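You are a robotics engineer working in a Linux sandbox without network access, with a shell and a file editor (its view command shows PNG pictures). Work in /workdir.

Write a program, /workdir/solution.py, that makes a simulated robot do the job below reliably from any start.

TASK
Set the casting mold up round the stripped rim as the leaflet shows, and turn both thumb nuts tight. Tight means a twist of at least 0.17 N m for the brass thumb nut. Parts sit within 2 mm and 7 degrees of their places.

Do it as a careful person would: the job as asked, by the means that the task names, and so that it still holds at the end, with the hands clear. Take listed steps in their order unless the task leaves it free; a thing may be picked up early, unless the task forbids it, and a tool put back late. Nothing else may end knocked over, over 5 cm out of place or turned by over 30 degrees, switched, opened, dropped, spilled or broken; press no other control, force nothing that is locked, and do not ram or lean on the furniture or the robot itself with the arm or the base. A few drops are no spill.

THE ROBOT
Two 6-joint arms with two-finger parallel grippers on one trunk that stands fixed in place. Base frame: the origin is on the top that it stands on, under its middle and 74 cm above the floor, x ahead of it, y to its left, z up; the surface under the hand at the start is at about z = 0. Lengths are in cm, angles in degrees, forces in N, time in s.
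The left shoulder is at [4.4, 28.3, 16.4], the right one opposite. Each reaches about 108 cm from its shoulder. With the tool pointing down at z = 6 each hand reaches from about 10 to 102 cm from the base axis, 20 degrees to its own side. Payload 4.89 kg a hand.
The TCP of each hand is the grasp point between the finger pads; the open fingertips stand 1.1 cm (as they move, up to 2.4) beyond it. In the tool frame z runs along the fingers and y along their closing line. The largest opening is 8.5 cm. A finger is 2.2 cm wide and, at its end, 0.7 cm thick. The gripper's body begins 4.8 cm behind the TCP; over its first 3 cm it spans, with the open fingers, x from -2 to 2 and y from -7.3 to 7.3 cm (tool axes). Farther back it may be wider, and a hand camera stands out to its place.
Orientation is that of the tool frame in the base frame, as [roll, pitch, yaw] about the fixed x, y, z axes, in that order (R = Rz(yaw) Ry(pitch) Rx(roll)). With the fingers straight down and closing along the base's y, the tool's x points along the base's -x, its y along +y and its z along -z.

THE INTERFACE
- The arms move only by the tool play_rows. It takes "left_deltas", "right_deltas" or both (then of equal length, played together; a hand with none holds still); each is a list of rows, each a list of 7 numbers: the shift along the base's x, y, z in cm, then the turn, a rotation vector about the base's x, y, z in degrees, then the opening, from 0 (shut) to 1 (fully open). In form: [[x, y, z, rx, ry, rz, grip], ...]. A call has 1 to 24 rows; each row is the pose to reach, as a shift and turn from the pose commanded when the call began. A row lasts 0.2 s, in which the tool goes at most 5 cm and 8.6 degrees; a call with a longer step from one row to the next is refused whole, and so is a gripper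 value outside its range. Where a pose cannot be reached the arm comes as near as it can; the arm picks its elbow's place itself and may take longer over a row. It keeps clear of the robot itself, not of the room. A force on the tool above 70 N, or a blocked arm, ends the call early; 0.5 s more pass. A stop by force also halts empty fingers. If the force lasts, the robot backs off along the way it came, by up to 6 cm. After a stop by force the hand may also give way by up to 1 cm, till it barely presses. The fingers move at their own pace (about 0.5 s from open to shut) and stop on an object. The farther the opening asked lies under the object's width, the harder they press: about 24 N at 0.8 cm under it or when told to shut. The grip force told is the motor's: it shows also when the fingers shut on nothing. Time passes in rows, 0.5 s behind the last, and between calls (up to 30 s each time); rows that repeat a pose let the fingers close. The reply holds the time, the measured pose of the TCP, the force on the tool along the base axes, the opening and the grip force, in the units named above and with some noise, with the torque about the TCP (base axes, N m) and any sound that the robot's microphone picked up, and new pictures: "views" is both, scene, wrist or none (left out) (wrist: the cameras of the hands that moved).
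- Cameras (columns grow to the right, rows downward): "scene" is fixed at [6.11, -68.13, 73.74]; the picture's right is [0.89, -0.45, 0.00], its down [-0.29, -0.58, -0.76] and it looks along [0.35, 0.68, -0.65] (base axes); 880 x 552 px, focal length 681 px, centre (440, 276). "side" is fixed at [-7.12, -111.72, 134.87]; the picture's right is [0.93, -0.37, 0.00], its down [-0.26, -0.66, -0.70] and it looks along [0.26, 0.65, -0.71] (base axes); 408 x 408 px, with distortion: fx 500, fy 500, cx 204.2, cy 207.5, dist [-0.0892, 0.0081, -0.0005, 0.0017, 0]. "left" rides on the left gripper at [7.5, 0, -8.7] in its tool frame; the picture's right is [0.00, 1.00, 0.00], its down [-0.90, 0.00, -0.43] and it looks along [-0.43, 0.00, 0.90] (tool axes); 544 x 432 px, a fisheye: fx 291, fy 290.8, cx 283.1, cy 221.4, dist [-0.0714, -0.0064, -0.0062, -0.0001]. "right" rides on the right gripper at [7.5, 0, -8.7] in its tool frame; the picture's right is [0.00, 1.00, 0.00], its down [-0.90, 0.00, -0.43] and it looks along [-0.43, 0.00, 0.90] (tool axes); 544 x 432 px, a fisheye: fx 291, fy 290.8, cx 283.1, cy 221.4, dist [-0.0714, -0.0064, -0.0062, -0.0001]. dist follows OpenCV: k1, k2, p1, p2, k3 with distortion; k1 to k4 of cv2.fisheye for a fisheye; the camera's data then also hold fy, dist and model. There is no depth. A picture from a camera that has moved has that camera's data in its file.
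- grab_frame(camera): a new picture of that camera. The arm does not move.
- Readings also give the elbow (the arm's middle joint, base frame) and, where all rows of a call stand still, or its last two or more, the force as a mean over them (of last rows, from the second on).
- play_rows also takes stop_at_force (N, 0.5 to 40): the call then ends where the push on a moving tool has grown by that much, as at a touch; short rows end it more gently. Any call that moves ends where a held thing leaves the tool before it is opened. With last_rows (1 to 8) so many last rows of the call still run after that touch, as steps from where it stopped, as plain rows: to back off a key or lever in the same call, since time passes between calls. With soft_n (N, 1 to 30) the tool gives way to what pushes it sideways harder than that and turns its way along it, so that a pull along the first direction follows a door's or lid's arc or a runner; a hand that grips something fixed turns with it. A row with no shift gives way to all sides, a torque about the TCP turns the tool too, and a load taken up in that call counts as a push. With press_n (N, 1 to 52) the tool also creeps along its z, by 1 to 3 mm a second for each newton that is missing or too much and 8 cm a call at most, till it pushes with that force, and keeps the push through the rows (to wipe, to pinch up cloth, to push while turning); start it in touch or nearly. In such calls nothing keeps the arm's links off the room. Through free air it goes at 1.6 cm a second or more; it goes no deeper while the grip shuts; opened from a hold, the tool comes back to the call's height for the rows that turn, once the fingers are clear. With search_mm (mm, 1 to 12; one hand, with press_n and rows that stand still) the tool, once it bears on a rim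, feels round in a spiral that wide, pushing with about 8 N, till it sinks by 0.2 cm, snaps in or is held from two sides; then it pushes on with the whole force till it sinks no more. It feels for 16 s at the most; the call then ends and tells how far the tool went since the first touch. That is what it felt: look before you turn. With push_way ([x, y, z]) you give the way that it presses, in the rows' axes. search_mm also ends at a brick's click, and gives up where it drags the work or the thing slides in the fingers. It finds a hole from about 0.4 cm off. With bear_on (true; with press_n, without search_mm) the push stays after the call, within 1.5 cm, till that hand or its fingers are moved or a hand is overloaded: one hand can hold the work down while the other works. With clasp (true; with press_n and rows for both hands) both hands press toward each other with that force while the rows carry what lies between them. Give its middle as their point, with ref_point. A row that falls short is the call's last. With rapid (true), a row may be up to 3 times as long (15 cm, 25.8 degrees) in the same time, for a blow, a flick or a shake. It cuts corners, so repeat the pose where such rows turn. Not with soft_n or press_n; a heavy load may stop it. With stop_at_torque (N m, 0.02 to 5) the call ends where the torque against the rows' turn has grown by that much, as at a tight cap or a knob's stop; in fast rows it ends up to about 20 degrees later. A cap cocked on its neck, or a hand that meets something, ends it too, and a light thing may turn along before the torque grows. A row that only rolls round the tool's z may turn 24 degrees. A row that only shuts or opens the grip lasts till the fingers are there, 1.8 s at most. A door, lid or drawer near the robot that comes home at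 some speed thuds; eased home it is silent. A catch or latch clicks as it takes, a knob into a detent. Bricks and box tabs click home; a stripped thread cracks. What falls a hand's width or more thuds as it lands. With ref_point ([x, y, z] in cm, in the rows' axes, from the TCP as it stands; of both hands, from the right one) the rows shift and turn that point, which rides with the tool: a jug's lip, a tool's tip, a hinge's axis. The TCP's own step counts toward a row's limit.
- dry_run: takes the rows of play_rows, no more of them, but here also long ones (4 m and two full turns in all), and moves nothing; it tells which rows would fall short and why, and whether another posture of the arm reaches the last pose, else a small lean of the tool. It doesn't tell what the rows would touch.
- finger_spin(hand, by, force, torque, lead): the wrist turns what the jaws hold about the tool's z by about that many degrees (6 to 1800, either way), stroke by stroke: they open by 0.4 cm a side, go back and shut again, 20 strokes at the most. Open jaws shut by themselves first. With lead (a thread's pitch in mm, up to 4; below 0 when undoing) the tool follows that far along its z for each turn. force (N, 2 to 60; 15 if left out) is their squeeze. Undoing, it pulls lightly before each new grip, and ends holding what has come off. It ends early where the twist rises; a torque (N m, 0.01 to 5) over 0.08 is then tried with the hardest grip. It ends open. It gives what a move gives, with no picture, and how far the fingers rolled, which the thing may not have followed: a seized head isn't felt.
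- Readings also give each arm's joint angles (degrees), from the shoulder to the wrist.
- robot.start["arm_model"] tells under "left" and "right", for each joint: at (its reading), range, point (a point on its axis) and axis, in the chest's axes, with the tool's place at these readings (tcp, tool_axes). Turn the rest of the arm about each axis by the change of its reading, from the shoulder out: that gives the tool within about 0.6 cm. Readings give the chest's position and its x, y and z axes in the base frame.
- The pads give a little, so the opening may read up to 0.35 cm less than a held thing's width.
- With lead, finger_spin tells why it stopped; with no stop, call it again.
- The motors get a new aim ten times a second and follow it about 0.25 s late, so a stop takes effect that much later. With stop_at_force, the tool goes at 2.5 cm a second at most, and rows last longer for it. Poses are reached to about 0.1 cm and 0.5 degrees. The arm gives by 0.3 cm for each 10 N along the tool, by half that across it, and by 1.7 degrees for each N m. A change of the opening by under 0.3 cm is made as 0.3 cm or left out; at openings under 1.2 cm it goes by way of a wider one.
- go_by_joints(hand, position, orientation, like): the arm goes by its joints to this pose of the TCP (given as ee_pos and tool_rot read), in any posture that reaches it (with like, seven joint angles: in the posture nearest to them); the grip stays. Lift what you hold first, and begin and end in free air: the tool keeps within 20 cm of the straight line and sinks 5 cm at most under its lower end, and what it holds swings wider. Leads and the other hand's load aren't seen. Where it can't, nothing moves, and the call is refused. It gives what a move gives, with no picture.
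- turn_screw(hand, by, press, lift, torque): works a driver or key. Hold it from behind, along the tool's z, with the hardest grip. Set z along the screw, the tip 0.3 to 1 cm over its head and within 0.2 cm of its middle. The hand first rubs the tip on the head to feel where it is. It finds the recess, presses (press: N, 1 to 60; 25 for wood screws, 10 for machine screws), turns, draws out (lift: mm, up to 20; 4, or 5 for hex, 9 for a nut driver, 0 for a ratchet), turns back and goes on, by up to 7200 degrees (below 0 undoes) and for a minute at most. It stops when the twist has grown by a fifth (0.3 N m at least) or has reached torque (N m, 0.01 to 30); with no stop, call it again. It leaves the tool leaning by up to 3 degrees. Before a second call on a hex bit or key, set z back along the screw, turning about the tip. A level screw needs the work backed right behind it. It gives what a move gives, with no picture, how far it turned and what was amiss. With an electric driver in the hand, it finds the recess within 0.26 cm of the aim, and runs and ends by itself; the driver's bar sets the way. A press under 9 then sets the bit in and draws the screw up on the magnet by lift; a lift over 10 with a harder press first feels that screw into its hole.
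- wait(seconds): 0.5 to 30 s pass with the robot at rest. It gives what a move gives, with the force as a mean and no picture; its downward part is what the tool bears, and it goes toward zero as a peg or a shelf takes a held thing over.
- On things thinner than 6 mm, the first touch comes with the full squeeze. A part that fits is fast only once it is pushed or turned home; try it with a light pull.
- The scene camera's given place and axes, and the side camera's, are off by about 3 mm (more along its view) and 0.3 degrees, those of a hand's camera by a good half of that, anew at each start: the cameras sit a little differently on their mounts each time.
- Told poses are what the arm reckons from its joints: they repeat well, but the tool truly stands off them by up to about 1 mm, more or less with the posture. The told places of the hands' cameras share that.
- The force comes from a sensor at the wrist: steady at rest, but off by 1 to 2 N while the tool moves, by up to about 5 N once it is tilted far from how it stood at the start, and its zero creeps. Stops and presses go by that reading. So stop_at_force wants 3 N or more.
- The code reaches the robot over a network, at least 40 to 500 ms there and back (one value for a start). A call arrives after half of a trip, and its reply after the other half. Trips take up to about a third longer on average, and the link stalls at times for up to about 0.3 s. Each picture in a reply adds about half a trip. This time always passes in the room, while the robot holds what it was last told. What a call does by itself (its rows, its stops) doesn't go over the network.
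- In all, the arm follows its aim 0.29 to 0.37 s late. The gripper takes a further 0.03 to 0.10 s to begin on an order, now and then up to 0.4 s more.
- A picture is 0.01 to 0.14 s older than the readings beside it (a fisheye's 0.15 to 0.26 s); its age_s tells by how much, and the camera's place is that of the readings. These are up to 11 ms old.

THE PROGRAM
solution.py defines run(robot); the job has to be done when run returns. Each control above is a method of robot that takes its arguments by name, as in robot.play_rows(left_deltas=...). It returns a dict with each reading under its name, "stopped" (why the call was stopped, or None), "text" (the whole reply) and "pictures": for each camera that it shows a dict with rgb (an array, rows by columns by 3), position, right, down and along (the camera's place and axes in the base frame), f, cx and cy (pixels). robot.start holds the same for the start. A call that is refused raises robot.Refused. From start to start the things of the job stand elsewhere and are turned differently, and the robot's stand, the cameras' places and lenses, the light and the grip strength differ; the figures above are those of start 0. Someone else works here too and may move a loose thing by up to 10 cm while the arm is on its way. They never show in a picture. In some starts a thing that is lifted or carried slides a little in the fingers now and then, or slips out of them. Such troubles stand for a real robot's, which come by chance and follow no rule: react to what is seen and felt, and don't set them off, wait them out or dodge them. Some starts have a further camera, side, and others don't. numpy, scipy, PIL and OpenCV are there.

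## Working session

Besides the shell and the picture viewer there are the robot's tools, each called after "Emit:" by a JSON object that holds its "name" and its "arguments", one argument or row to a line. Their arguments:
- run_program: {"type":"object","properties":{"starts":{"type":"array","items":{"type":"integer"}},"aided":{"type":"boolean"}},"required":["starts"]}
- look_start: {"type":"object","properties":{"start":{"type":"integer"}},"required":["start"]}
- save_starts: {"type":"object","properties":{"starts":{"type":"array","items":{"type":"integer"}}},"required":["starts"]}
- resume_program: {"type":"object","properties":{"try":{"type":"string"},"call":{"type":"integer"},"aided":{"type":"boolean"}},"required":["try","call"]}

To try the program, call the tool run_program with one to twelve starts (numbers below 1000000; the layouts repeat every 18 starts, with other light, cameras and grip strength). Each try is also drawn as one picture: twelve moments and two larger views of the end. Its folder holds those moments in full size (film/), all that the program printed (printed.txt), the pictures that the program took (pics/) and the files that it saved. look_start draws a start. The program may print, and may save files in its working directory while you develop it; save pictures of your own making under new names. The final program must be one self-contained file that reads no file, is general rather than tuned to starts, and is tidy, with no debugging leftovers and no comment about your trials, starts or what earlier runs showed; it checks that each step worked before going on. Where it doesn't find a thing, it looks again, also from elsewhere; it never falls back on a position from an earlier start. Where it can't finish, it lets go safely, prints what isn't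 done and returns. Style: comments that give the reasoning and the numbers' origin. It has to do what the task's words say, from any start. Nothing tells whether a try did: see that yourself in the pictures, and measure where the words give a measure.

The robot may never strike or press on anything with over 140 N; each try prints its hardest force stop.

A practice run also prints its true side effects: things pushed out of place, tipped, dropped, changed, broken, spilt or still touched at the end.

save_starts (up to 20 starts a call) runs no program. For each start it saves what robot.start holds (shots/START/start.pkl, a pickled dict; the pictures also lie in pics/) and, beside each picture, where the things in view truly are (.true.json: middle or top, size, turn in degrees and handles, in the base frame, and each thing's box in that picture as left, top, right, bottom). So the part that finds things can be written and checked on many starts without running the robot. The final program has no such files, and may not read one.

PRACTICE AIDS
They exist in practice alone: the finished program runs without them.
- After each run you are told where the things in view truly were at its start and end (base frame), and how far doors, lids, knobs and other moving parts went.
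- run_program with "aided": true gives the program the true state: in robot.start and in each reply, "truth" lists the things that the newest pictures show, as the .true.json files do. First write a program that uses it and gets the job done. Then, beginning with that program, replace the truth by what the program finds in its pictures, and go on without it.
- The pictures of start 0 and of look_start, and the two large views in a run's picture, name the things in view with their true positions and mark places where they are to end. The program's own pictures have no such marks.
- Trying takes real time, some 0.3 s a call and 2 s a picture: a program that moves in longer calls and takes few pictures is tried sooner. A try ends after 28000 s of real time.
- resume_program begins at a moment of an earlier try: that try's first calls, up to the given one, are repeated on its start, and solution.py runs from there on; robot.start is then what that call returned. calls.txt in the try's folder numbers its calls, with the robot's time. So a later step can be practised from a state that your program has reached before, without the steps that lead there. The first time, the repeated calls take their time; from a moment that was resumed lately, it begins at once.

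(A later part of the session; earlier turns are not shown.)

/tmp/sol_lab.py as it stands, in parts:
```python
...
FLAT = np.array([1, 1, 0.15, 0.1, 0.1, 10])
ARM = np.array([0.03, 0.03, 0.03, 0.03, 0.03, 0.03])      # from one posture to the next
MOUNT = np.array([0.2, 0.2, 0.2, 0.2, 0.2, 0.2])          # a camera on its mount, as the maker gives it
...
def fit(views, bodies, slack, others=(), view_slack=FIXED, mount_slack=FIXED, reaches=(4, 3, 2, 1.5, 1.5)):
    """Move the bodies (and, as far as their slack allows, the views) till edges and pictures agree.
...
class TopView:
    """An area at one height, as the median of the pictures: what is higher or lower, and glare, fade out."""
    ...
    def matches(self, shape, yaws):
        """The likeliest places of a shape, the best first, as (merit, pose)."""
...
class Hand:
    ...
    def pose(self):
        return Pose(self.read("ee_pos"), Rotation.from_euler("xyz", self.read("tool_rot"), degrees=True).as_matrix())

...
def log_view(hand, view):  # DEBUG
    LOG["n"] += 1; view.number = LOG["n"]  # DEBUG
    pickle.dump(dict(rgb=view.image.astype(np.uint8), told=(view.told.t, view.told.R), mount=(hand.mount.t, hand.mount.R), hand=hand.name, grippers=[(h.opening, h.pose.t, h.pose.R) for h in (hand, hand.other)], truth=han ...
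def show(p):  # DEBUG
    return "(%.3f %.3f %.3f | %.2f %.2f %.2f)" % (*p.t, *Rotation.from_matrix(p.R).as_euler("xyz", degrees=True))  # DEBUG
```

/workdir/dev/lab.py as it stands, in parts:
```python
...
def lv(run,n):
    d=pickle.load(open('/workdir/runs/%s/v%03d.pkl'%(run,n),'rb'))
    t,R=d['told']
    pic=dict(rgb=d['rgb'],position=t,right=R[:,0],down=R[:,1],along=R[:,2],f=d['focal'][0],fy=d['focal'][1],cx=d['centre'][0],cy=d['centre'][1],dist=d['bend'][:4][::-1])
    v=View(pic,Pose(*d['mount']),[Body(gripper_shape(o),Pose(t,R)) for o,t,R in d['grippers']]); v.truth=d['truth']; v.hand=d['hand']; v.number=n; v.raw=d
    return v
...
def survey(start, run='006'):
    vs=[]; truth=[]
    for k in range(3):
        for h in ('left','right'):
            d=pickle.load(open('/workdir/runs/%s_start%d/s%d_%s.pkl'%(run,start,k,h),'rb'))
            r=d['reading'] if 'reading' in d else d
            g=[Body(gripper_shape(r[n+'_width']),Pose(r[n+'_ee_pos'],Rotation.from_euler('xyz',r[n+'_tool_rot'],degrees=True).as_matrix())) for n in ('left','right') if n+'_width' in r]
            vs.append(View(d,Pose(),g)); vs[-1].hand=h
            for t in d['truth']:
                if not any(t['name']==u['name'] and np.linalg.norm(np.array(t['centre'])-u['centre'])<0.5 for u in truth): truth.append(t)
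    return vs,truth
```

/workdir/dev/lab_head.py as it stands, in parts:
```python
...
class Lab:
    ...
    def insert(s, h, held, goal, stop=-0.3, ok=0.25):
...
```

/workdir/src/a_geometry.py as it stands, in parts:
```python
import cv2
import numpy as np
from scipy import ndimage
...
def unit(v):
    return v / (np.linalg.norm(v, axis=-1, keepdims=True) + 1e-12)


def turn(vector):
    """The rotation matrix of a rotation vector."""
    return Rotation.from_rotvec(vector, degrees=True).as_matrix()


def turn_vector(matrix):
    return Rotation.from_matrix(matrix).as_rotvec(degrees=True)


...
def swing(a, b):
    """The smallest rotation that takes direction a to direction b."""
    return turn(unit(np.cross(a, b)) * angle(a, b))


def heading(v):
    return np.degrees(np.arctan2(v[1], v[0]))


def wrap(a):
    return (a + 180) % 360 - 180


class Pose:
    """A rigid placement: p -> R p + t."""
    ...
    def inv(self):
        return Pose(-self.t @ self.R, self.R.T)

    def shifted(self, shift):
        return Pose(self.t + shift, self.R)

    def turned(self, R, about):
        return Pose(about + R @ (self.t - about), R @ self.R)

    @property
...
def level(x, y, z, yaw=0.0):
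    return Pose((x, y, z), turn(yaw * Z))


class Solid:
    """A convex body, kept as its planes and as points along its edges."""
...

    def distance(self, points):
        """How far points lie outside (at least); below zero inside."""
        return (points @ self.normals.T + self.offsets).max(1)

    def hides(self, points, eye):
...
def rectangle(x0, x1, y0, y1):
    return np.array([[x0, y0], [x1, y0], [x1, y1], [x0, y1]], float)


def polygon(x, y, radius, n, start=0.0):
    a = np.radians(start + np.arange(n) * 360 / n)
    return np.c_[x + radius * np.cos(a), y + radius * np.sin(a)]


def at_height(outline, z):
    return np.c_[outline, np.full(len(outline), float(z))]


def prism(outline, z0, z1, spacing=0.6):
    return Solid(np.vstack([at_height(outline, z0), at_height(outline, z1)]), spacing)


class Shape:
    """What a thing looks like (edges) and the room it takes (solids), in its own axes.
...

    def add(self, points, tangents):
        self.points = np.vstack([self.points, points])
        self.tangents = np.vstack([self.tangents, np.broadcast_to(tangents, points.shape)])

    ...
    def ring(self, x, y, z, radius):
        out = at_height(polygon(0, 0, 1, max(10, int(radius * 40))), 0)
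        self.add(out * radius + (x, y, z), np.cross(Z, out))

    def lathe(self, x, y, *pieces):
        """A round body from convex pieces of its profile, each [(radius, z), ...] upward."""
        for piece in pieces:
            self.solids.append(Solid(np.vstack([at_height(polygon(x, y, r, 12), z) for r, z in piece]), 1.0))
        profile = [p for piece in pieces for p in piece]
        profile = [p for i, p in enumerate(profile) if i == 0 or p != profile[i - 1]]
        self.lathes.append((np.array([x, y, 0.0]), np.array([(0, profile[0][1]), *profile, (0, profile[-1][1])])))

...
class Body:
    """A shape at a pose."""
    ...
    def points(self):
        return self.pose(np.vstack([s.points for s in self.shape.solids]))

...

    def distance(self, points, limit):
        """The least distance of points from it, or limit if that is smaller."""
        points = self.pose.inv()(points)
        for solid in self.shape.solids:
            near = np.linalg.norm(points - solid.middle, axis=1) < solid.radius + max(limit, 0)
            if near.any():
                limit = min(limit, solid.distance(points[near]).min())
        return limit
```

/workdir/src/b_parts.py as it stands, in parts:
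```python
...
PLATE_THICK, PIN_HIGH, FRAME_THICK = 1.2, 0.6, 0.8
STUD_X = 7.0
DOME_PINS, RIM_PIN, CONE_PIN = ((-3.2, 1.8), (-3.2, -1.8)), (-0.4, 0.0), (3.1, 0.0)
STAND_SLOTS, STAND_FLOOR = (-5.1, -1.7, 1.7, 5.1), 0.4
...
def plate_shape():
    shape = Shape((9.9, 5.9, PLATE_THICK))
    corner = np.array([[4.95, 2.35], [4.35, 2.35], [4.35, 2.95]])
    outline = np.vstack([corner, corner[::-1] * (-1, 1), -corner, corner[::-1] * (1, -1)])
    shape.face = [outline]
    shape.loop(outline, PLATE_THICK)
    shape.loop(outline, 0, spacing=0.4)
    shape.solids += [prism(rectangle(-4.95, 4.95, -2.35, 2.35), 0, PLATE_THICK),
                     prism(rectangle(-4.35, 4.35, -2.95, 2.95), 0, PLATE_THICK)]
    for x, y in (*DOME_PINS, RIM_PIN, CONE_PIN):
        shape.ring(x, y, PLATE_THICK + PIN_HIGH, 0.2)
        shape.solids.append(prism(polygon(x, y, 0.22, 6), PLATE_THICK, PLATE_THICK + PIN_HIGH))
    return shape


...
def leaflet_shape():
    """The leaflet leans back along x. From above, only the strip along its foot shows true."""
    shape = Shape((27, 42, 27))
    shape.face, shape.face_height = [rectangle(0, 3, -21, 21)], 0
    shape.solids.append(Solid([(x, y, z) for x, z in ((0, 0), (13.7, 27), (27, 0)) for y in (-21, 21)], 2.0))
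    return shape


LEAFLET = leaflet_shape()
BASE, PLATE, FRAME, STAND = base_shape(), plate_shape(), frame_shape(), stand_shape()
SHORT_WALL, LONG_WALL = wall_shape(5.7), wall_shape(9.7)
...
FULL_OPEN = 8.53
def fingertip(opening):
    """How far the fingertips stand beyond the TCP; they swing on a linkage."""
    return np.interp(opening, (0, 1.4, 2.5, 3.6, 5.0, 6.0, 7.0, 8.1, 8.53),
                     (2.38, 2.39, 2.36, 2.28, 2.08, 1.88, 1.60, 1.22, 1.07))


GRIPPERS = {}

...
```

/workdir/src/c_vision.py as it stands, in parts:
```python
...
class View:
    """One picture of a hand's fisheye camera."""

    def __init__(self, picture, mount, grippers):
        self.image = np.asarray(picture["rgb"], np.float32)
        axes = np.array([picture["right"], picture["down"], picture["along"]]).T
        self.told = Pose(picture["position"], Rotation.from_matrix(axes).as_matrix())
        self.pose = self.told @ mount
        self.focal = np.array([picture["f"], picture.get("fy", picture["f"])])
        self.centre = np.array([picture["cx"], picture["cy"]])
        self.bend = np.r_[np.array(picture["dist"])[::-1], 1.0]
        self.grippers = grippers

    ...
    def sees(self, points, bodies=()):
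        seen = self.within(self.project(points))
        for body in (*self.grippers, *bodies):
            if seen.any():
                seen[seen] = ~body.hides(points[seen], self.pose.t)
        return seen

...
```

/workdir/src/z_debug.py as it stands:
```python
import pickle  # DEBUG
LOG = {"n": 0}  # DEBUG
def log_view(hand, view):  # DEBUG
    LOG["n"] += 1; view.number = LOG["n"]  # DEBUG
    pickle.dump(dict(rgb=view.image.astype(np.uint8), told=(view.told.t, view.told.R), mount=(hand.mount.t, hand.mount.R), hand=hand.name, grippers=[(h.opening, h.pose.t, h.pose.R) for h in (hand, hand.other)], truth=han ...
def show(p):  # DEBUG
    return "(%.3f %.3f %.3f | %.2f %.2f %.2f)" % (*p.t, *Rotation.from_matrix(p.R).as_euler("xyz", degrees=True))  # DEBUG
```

```bash
cd /workdir
cat > /tmp/a.py <<'E'
import sys,time; sys.path.insert(0,'/workdir/dev')
from lab import *
for s in range(12):
    vs,tr=survey(s); t0=time.time()
    top=TopView(vs,(7,57,-48,44),1.7,0.2)
    base=Body(BASE,top.matches(BASE,np.arange(0,180,4))[0][1].shifted(Z*.1))
    for h in ('left','right'):
        V=[v for v in vs if v.hand==h]
        sup,m=fit(V,[base],[FLAT],view_slack=ARM,mount_slack=MOUNT,reaches=(4,3,2,1.5))
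    st=Body(STAND,top.matches(STAND,np.arange(0,180,4))[0][1].shifted(Z*.3))
    sup2,_=fit(vs,[st],[FLAT],view_slack=ARM*2)
    line='%d base %.2f stand %.2f %s '%(s,sup[0],sup2[0],show(st.pose)[:22]+' %.1f'%heading(st.pose.R[:,0]))
    for y in STAND_SLOTS:
        r=[]
        for sh in (SHORT_WALL,LONG_WALL):
            w=Body(sh,st.pose@level(0,y,STAND_FLOOR)); r.append(fit(vs,[w],[np.array([.3,.2,.1,.1,.1,1])],others=[st],reaches=(2,1.5))[0][0])
        line+=' x%.1f: %.2f %.2f'%(w.pose.t[0],*r)
    print(line,'%.1f'%(time.time()-t0))
E
python3 /tmp/a.py
```

```text
0 base 0.84 stand 0.84 (30.239 22.515 0.479 | 89.9  x35.3: 0.67 0.85 x31.9: 0.73 0.87 x28.5: 0.89 0.65 x25.1: 0.69 0.48 2.4
1 base 0.83 stand 0.89 (30.320 22.463 0.563 | 90.1  x35.4: 0.78 0.95 x32.0: 0.79 0.96 x28.6: 0.94 0.71 x25.2: 0.78 0.59 2.4
2 base 0.83 stand 0.85 (30.336 22.532 0.534 | 90.0  x35.4: 0.66 0.85 x32.0: 0.71 0.88 x28.7: 0.90 0.74 x25.3: 0.72 0.51 2.4
3 base 0.78 stand 0.86 (30.331 17.357 0.559 | 89.9  x35.4: 0.64 0.79 x32.0: 0.69 0.83 x28.6: 0.76 0.56 x25.2: 0.68 0.50 2.5
4 base 0.84 stand 0.90 (30.226 22.269 0.564 | 90.1  x35.3: 0.75 0.95 x31.9: 0.82 0.93 x28.5: 0.93 0.70 x25.1: 0.79 0.59 2.6
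5 base 0.86 stand 0.88 (30.449 22.390 0.426 | 90.0  x35.6: 0.72 0.91 x32.2: 0.80 0.93 x28.8: 0.94 0.69 x25.3: 0.80 0.58 2.5
6 base 0.84 stand 0.88 (30.232 22.402 0.428 | 89.9  x35.3: 0.73 0.93 x31.9: 0.80 0.94 x28.5: 0.92 0.68 x25.1: 0.78 0.61 2.5
7 base 0.81 stand 0.88 (30.329 22.365 0.451 | 90.1  x35.4: 0.74 0.91 x32.0: 0.77 0.93 x28.6: 0.93 0.73 x25.3: 0.72 0.54 2.4
8 base 0.83 stand 0.89 (30.284 22.427 0.539 | 89.9  x35.4: 0.79 0.95 x32.0: 0.81 0.95 x28.6: 0.95 0.70 x25.2: 0.81 0.58 2.4
9 base 0.79 stand 0.86 (30.292 17.399 0.482 | 90.0  x35.4: 0.70 0.84 x32.0: 0.75 0.88 x28.6: 0.82 0.66 x25.3: 0.66 0.52 2.4
10 base 0.77 stand 0.87 (30.201 22.458 0.528 | 90.2  x35.3: 0.77 0.92 x31.9: 0.78 0.91 x28.5: 0.90 0.65 x25.1: 0.70 0.51 2.4
11 base 0.79 stand 0.88 (30.137 22.229 0.512 | 90.1  x35.3: 0.73 0.87 x31.8: 0.75 0.89 x28.4: 0.84 0.65 x25.0: 0.67 0.53 2.4
```

```bash
cd /workdir; python3 - <<'E'
s=open('src/a_geometry.py').read()
s=s.replace('''    def distance(self, points):
        """How far points lie outside (at least); below zero inside."""
        return (points @ self.normals.T + self.offsets).max(1)
''','''    def distance(self, points, stretch=1.0):
        """How far points lie outside (at least); below zero inside. Gaps along z count stretch times."""
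        return ((points @ self.normals.T + self.offsets) * np.where(abs(self.normals[:, 2]) > 0.99, stretch, 1)).max(1)
''')
s=s.replace('''    def add(self, points, tangents):''','''    @functools.cached_property
    def cloud(self):
        return np.vstack([solid.points for solid in self.solids])

    def add(self, points, tangents):''')
s=s.replace("import cv2\n","import functools\n\nimport cv2\n")
s=s.replace('''        return self.pose(np.vstack([s.points for s in self.shape.solids]))''','''        return self.pose(self.shape.cloud)''')
i=s.index('    def distance(self, points, limit):')
s=s[:i]+'''    def distance(self, points, limit, stretch=1.0):
        """The least distance of points from it, or limit if that is smaller."""
        points, cloud, margin = self.pose.inv()(points), self.shape.cloud, max(limit, 0)
        points = points[((points > cloud.min(0) - margin) & (points < cloud.max(0) + margin)).all(1)]
        for solid in self.shape.solids if len(points) else ():
            limit = min(limit, solid.distance(points, stretch).min())
        return limit


def clearance(movers, bodies, limit, stretch=1.0):
    """The least gap between movers and the bodies or the table, or limit if that is smaller."""
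    for mover in movers:
        points = mover.points()
        limit = min(limit, stretch * points[:, 2].min())
        for body in bodies:
            others = body.points()
            if (others.min(0) < points.max(0) + limit).all() and (points.min(0) < others.max(0) + limit).all():
                limit = mover.distance(others, body.distance(points, limit, stretch), stretch)
    return limit


'''
s=s.replace('''    def turned(self, R, about):
        return Pose(about + R @ (self.t - about), R @ self.R)
''','''    def at_height(self, z):
        return Pose((*self.t[:2], z), self.R)

    def turned(self, R, about):
        return Pose(about + R @ (self.t - about), R @ self.R)
''')
open('src/a_geometry.py','w').write(s)

s=open('src/b_parts.py').read()
s=s.replace('''    for x, y in (*DOME_PINS, RIM_PIN, CONE_PIN):
        shape.ring(x, y, PLATE_THICK + PIN_HIGH, 0.2)
        shape.solids.append(prism(polygon(x, y, 0.22, 6), PLATE_THICK, PLATE_THICK + PIN_HIGH))
    return shape
''','''    return with_pins(shape)


def with_pins(shape):
    for x, y in (*DOME_PINS, RIM_PIN, CONE_PIN):
        shape.lathe(x, y, [(0.22, PLATE_THICK), (0.22, PLATE_THICK + PIN_HIGH)])
    return shape
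''')
s=s.replace("LEAFLET = leaflet_shape()","LEAFLET, PINS = leaflet_shape(), with_pins(Shape(PLATE_SIZE))").replace("shape = Shape((9.9, 5.9, PLATE_THICK))","shape = Shape(PLATE_SIZE)")
s=s.replace("STUD_X = 7.0","PLATE_SIZE = 9.9, 5.9, PLATE_THICK\nSTUD_X = 7.0")
i=s.index('GRIPPERS = {}')
s=s[:i]+'''@functools.cache
def gripper_shape(opening, camera):
    """The hand in the tool's axes: pads, links, body, wrist, the box opposite the camera, and that."""
    shape = Shape((0, 0, 0))
    inner, tip = opening / 2, fingertip(opening)
    root = tip - 3.75
    for s in (1, -1):
        links = [(1.3, inner, root), (1.3, inner + 1.4, root), (1.3, inner + 3.1, root - 0.8),
                 (1.3, 6.3 + 0.03 * opening, -6.2 - 0.3 * opening), (1.9, 3.7, -9.0), (1.9, 0.6, -9.0),
                 (1.9, 0.4 + 0.45 * inner, root - 2.6)]
        shape.solids += [
            prism(rectangle(-1.1, 1.1, s * inner, s * (inner + 0.75)), root, tip, 0.4),
            prism(rectangle(-0.85, 0.85, s * (inner + 0.7), s * (inner + 1.35)), root, tip - 0.55),
            Solid([(side * x, s * y, z) for x, y, z in links for side in (1, -1)], 1.5)]
    shape.solids += [prism(rectangle(-2, 2, -3.9, 3.9), -8.0, -4.8, 2.0),
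                     prism(polygon(0, 0, 4.2, 8), -28.0, -7.8, 3.0),
                     prism(rectangle(-5.6, 0, -2.2, 2.2), -12.0, -8.0, 2.0)]
    if camera:
        shape.solids.append(prism(rectangle(3, 9.3, -2.2, 2.2), -11.8, -8.0, 2.0))
    return shape


def gripper(pose, opening, camera=True):
    return Body(gripper_shape(round(float(opening), 1), camera), pose)


'''
open('src/b_parts.py','w').write(s)
s=open('dev/lab.py').read()
s=s.replace("Body(gripper_shape(o),Pose(t,R))","gripper(Pose(t,R),o,False)").replace("Body(gripper_shape(r[n+'_width']),Pose(r[n+'_ee_pos'],Rotation.from_euler('xyz',r[n+'_tool_rot'],degrees=True).as_matrix()))","gripper(Pose(r[n+'_ee_pos'],Rotation.from_euler('xyz',r[n+'_tool_rot'],degrees=True).as_matrix()),r[n+'_width'],False)")
open('dev/lab.py','w').write(s)
E
cat > src/e_hands.py <<'E'
# ---------------------------------------------------------------------------
# The hands
# ---------------------------------------------------------------------------

DOWN = np.diag([-1.0, 1.0, -1.0])             # fingers down, camera toward the robot
CAMERA_AT, CAMERA_TILT = np.array([7.5, 0.0, -8.8]), 25.4
NEAREST = 26.0          # nearer to its own first joint, a hand that points down meets its arm
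HIGH = 34.0             # the fingers then pass over the leaflet (27 high) and all else on the table


class Trouble(Exception):
    """A step didn't go as it should; it may be tried again."""


def pointing(yaw, lean=0.0):
    """Fingers down, turned by yaw; a lean above 0 swings the camera's side up."""
    return turn(yaw * Z) @ turn(lean * Y) @ DOWN


def yaw_and_lean(R):
    """Split an orientation into a turn about the vertical and the rotation vector of its lean."""
    lean = swing(-Z, R[:, 2])
    return heading(-(lean.T @ R)[:, 0]), turn_vector(lean)


class Hand:
    def __init__(self, robot, name, readings):
        self.robot, self.name, self.readings = robot, name, readings
        self.side = 1 if name == "left" else -1
        model = robot.start["arm_model"][name]
        self.pivot = np.array(model["point"][0][:2]) + robot.start["chest position"][:2]
        self.offset = abs((np.array(model["tcp"]) - model["point"][0]) @ model["axis"][1])
        self.mount = None           # the camera's error on its mount, once it is measured
        self.aim = self.pose        # the commanded pose, which rows count from
        self.opening = self.width   # the commanded opening

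    def read(self, name):
        return np.array(self.readings[f"{self.name}_{name}"], float)

    @property
    def pose(self):
        return Pose(self.read("ee_pos"), Rotation.from_euler("xyz", self.read("tool_rot"), degrees=True).as_matrix())

    @property
    def width(self):
        return float(self.read("width"))

    def call(self, control, **arguments):
        reply = getattr(self.robot, control)(**arguments)
        self.readings.update(reply)
        log_call(self, control, arguments, reply)  # DEBUG
        return reply

    def bearing(self, point):
        """The heading of the arm when its wrist is over that point."""
        reach = point[:2] - self.pivot
        return heading(reach) + self.side * np.degrees(np.arcsin(min(self.offset / np.linalg.norm(reach), 1)))

    def roll(self, pose):
        """About how far the wrist is rolled at that pose; it ends at 175 degrees either way."""
        return wrap(yaw_and_lean(pose.R)[0] - self.bearing(pose(-24 * Z)))

    def distance(self, point):
        return np.linalg.norm(point[:2] - self.pivot)

    def reachable(self, pose):
        """That pose, pushed out of the ring round the arm's foot that the hand can't enter."""
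        out = np.append(unit(pose.t[:2] - self.pivot), 0)
        return pose.shifted(out * max(NEAREST - self.distance(pose.t), 0))

    def way(self, start, goal, step):
        """Poses after start on the way to goal, rolling the way round that the wrist can."""
        yaws = [self.roll(p) + self.bearing(p(-24 * Z)) for p in (start, goal)]
        leans = [yaw_and_lean(p.R)[1] for p in (start, goal)]
        turning = abs(yaws[1] - yaws[0]) + np.linalg.norm(leans[1] - leans[0])
        length = np.linalg.norm(goal.t - start.t)
        count = int(max(length / step, turning / 8.0)) + 1
        poses = [Pose(start.t + s * (goal.t - start.t),
                      turn(leans[0] + s * (leans[1] - leans[0])) @ pointing(yaws[0] + s * (yaws[1] - yaws[0])))
                 for s in np.arange(1, count) / count]
        return [*(map(self.reachable, poses) if length > 10 else poses), goal]

    def rows(self, poses):
        grip = float(np.clip(self.opening / FULL_OPEN, 0, 1))
        return {f"{self.name}_deltas": [[*map(float, p.t - self.aim.t), *map(float, turn_vector(p.R @ self.aim.R.T)), grip]
                                        for p in poses]}

    def reaches(self, *goals):
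        if any(abs(self.roll(goal)) > 165 for goal in goals):
            return False
        poses = self.way(self.aim, goals[0], 20)
        rows = self.rows([*poses[:-1][::6], *goals])
        return "fall short" not in self.robot.dry_run(**rows)["text"]

    def play(self, poses, picture=False, **options):
        """Follow poses; 22 rows a call keep its turn under 180 degrees. Tells why it ended early, if it did."""
        for first in range(0, len(poses), 22):
            part = poses[first:first + 22]
            last = picture and first + 22 >= len(poses)
            reply = self.call("play_rows", **self.rows(part), **options, **({"views": "wrist"} if last else {}))
            trouble = reply["stopped"] or ("can't reach" if "out of reach" in reply["text"] else None)
            # A call that ends early leaves the hand commanded to where it is.
            self.aim = self.pose if trouble or "press_n" in options else part[-1]
            if trouble:
                return trouble

    def move(self, *goals, settle=0, picture=False):
        """Move through free air. The arm follows 0.3 s late, so it waits a row at each corner."""
        poses = []
        for start, goal in zip((self.aim, *goals), goals):
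            if np.abs(goal.t - start.t).max() > 0.01 or np.abs(goal.R - start.R).max() > 0.001:
                poses += poses[-1:] + self.way(start, goal, 4.2)
        trouble = self.play((poses or [self.aim]) + [goals[-1]] * settle, picture)
        if trouble:
            raise Trouble(f"the {self.name} hand: {trouble}")

    def look(self, *goals):
        """Move and take a picture; it is up to 0.26 s old, so the hand first stands for three rows."""
        self.move(*goals, settle=3, picture=True)
        view = View(self.readings["pictures"][self.name], self.mount or Pose(), gripper(self.pose, self.width, False))
        log_view(self, view)  # DEBUG
        return view

    def feel(self, *legs):
        """Move along legs of (goal, cm a row) till something is touched; True if it was."""
        poses = []
        for start, (goal, step) in zip((self.aim, *(goal for goal, _ in legs)), legs):
            poses += self.way(start, goal, step)
        return bool(self.play(poses + poses[-1:], stop_at_force=4))

    def search(self):
        """Feel round for the hole that the held part just missed, and push the part in."""
        self.play([self.aim] * 3, press_n=8, search_mm=3)

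    def set_opening(self, opening):
        self.opening = opening
        self.play([self.aim] * 2)

    def park(self, angle):
        """Swing the arm outward round its foot to that angle from straight ahead, high up."""
        now = self.side * heading(self.aim.t[:2] - self.pivot)
        if now < angle - 5:
            stops = [self.side * a for a in (0, 30, 55, 85, 112) if now + 10 < a <= angle] or [self.side * angle]
            self.move(self.aim.at_height(HIGH), *(self.on_arc(a) for a in stops))

    def unpark(self):
        now = self.side * heading(self.aim.t[:2] - self.pivot)
        self.move(self.aim, *(self.on_arc(self.side * a) for a in (85, 55, 30, 0) if a < now - 10))

    def on_arc(self, angle):
        return Pose((*(self.pivot + 37 * turn(angle * Z)[:2, 0]), HIGH), pointing(angle))


E
python3 - <<'E'
s=open('/workdir/src/c_vision.py').read()
s=s.replace("def __init__(self, picture, mount, grippers):","def __init__(self, picture, mount, own_hand):").replace("self.grippers = grippers","self.own_hand = own_hand").replace("for body in (*self.grippers, *bodies):","for body in (self.own_hand, *bodies):")
open('/workdir/src/c_vision.py','w').write(s)
s=open('/workdir/dev/lab.py').read()
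s=s.replace("[gripper(Pose(t,R),o,False) for o,t,R in d['grippers']]","[gripper(Pose(t,R),o,False) for o,t,R in d['grippers']][0]").replace("for n in ('left','right') if n+'_width' in r]","for n in (h,)][0]")
open('/workdir/dev/lab.py','w').write(s)
E
```

```text
(no output)
```

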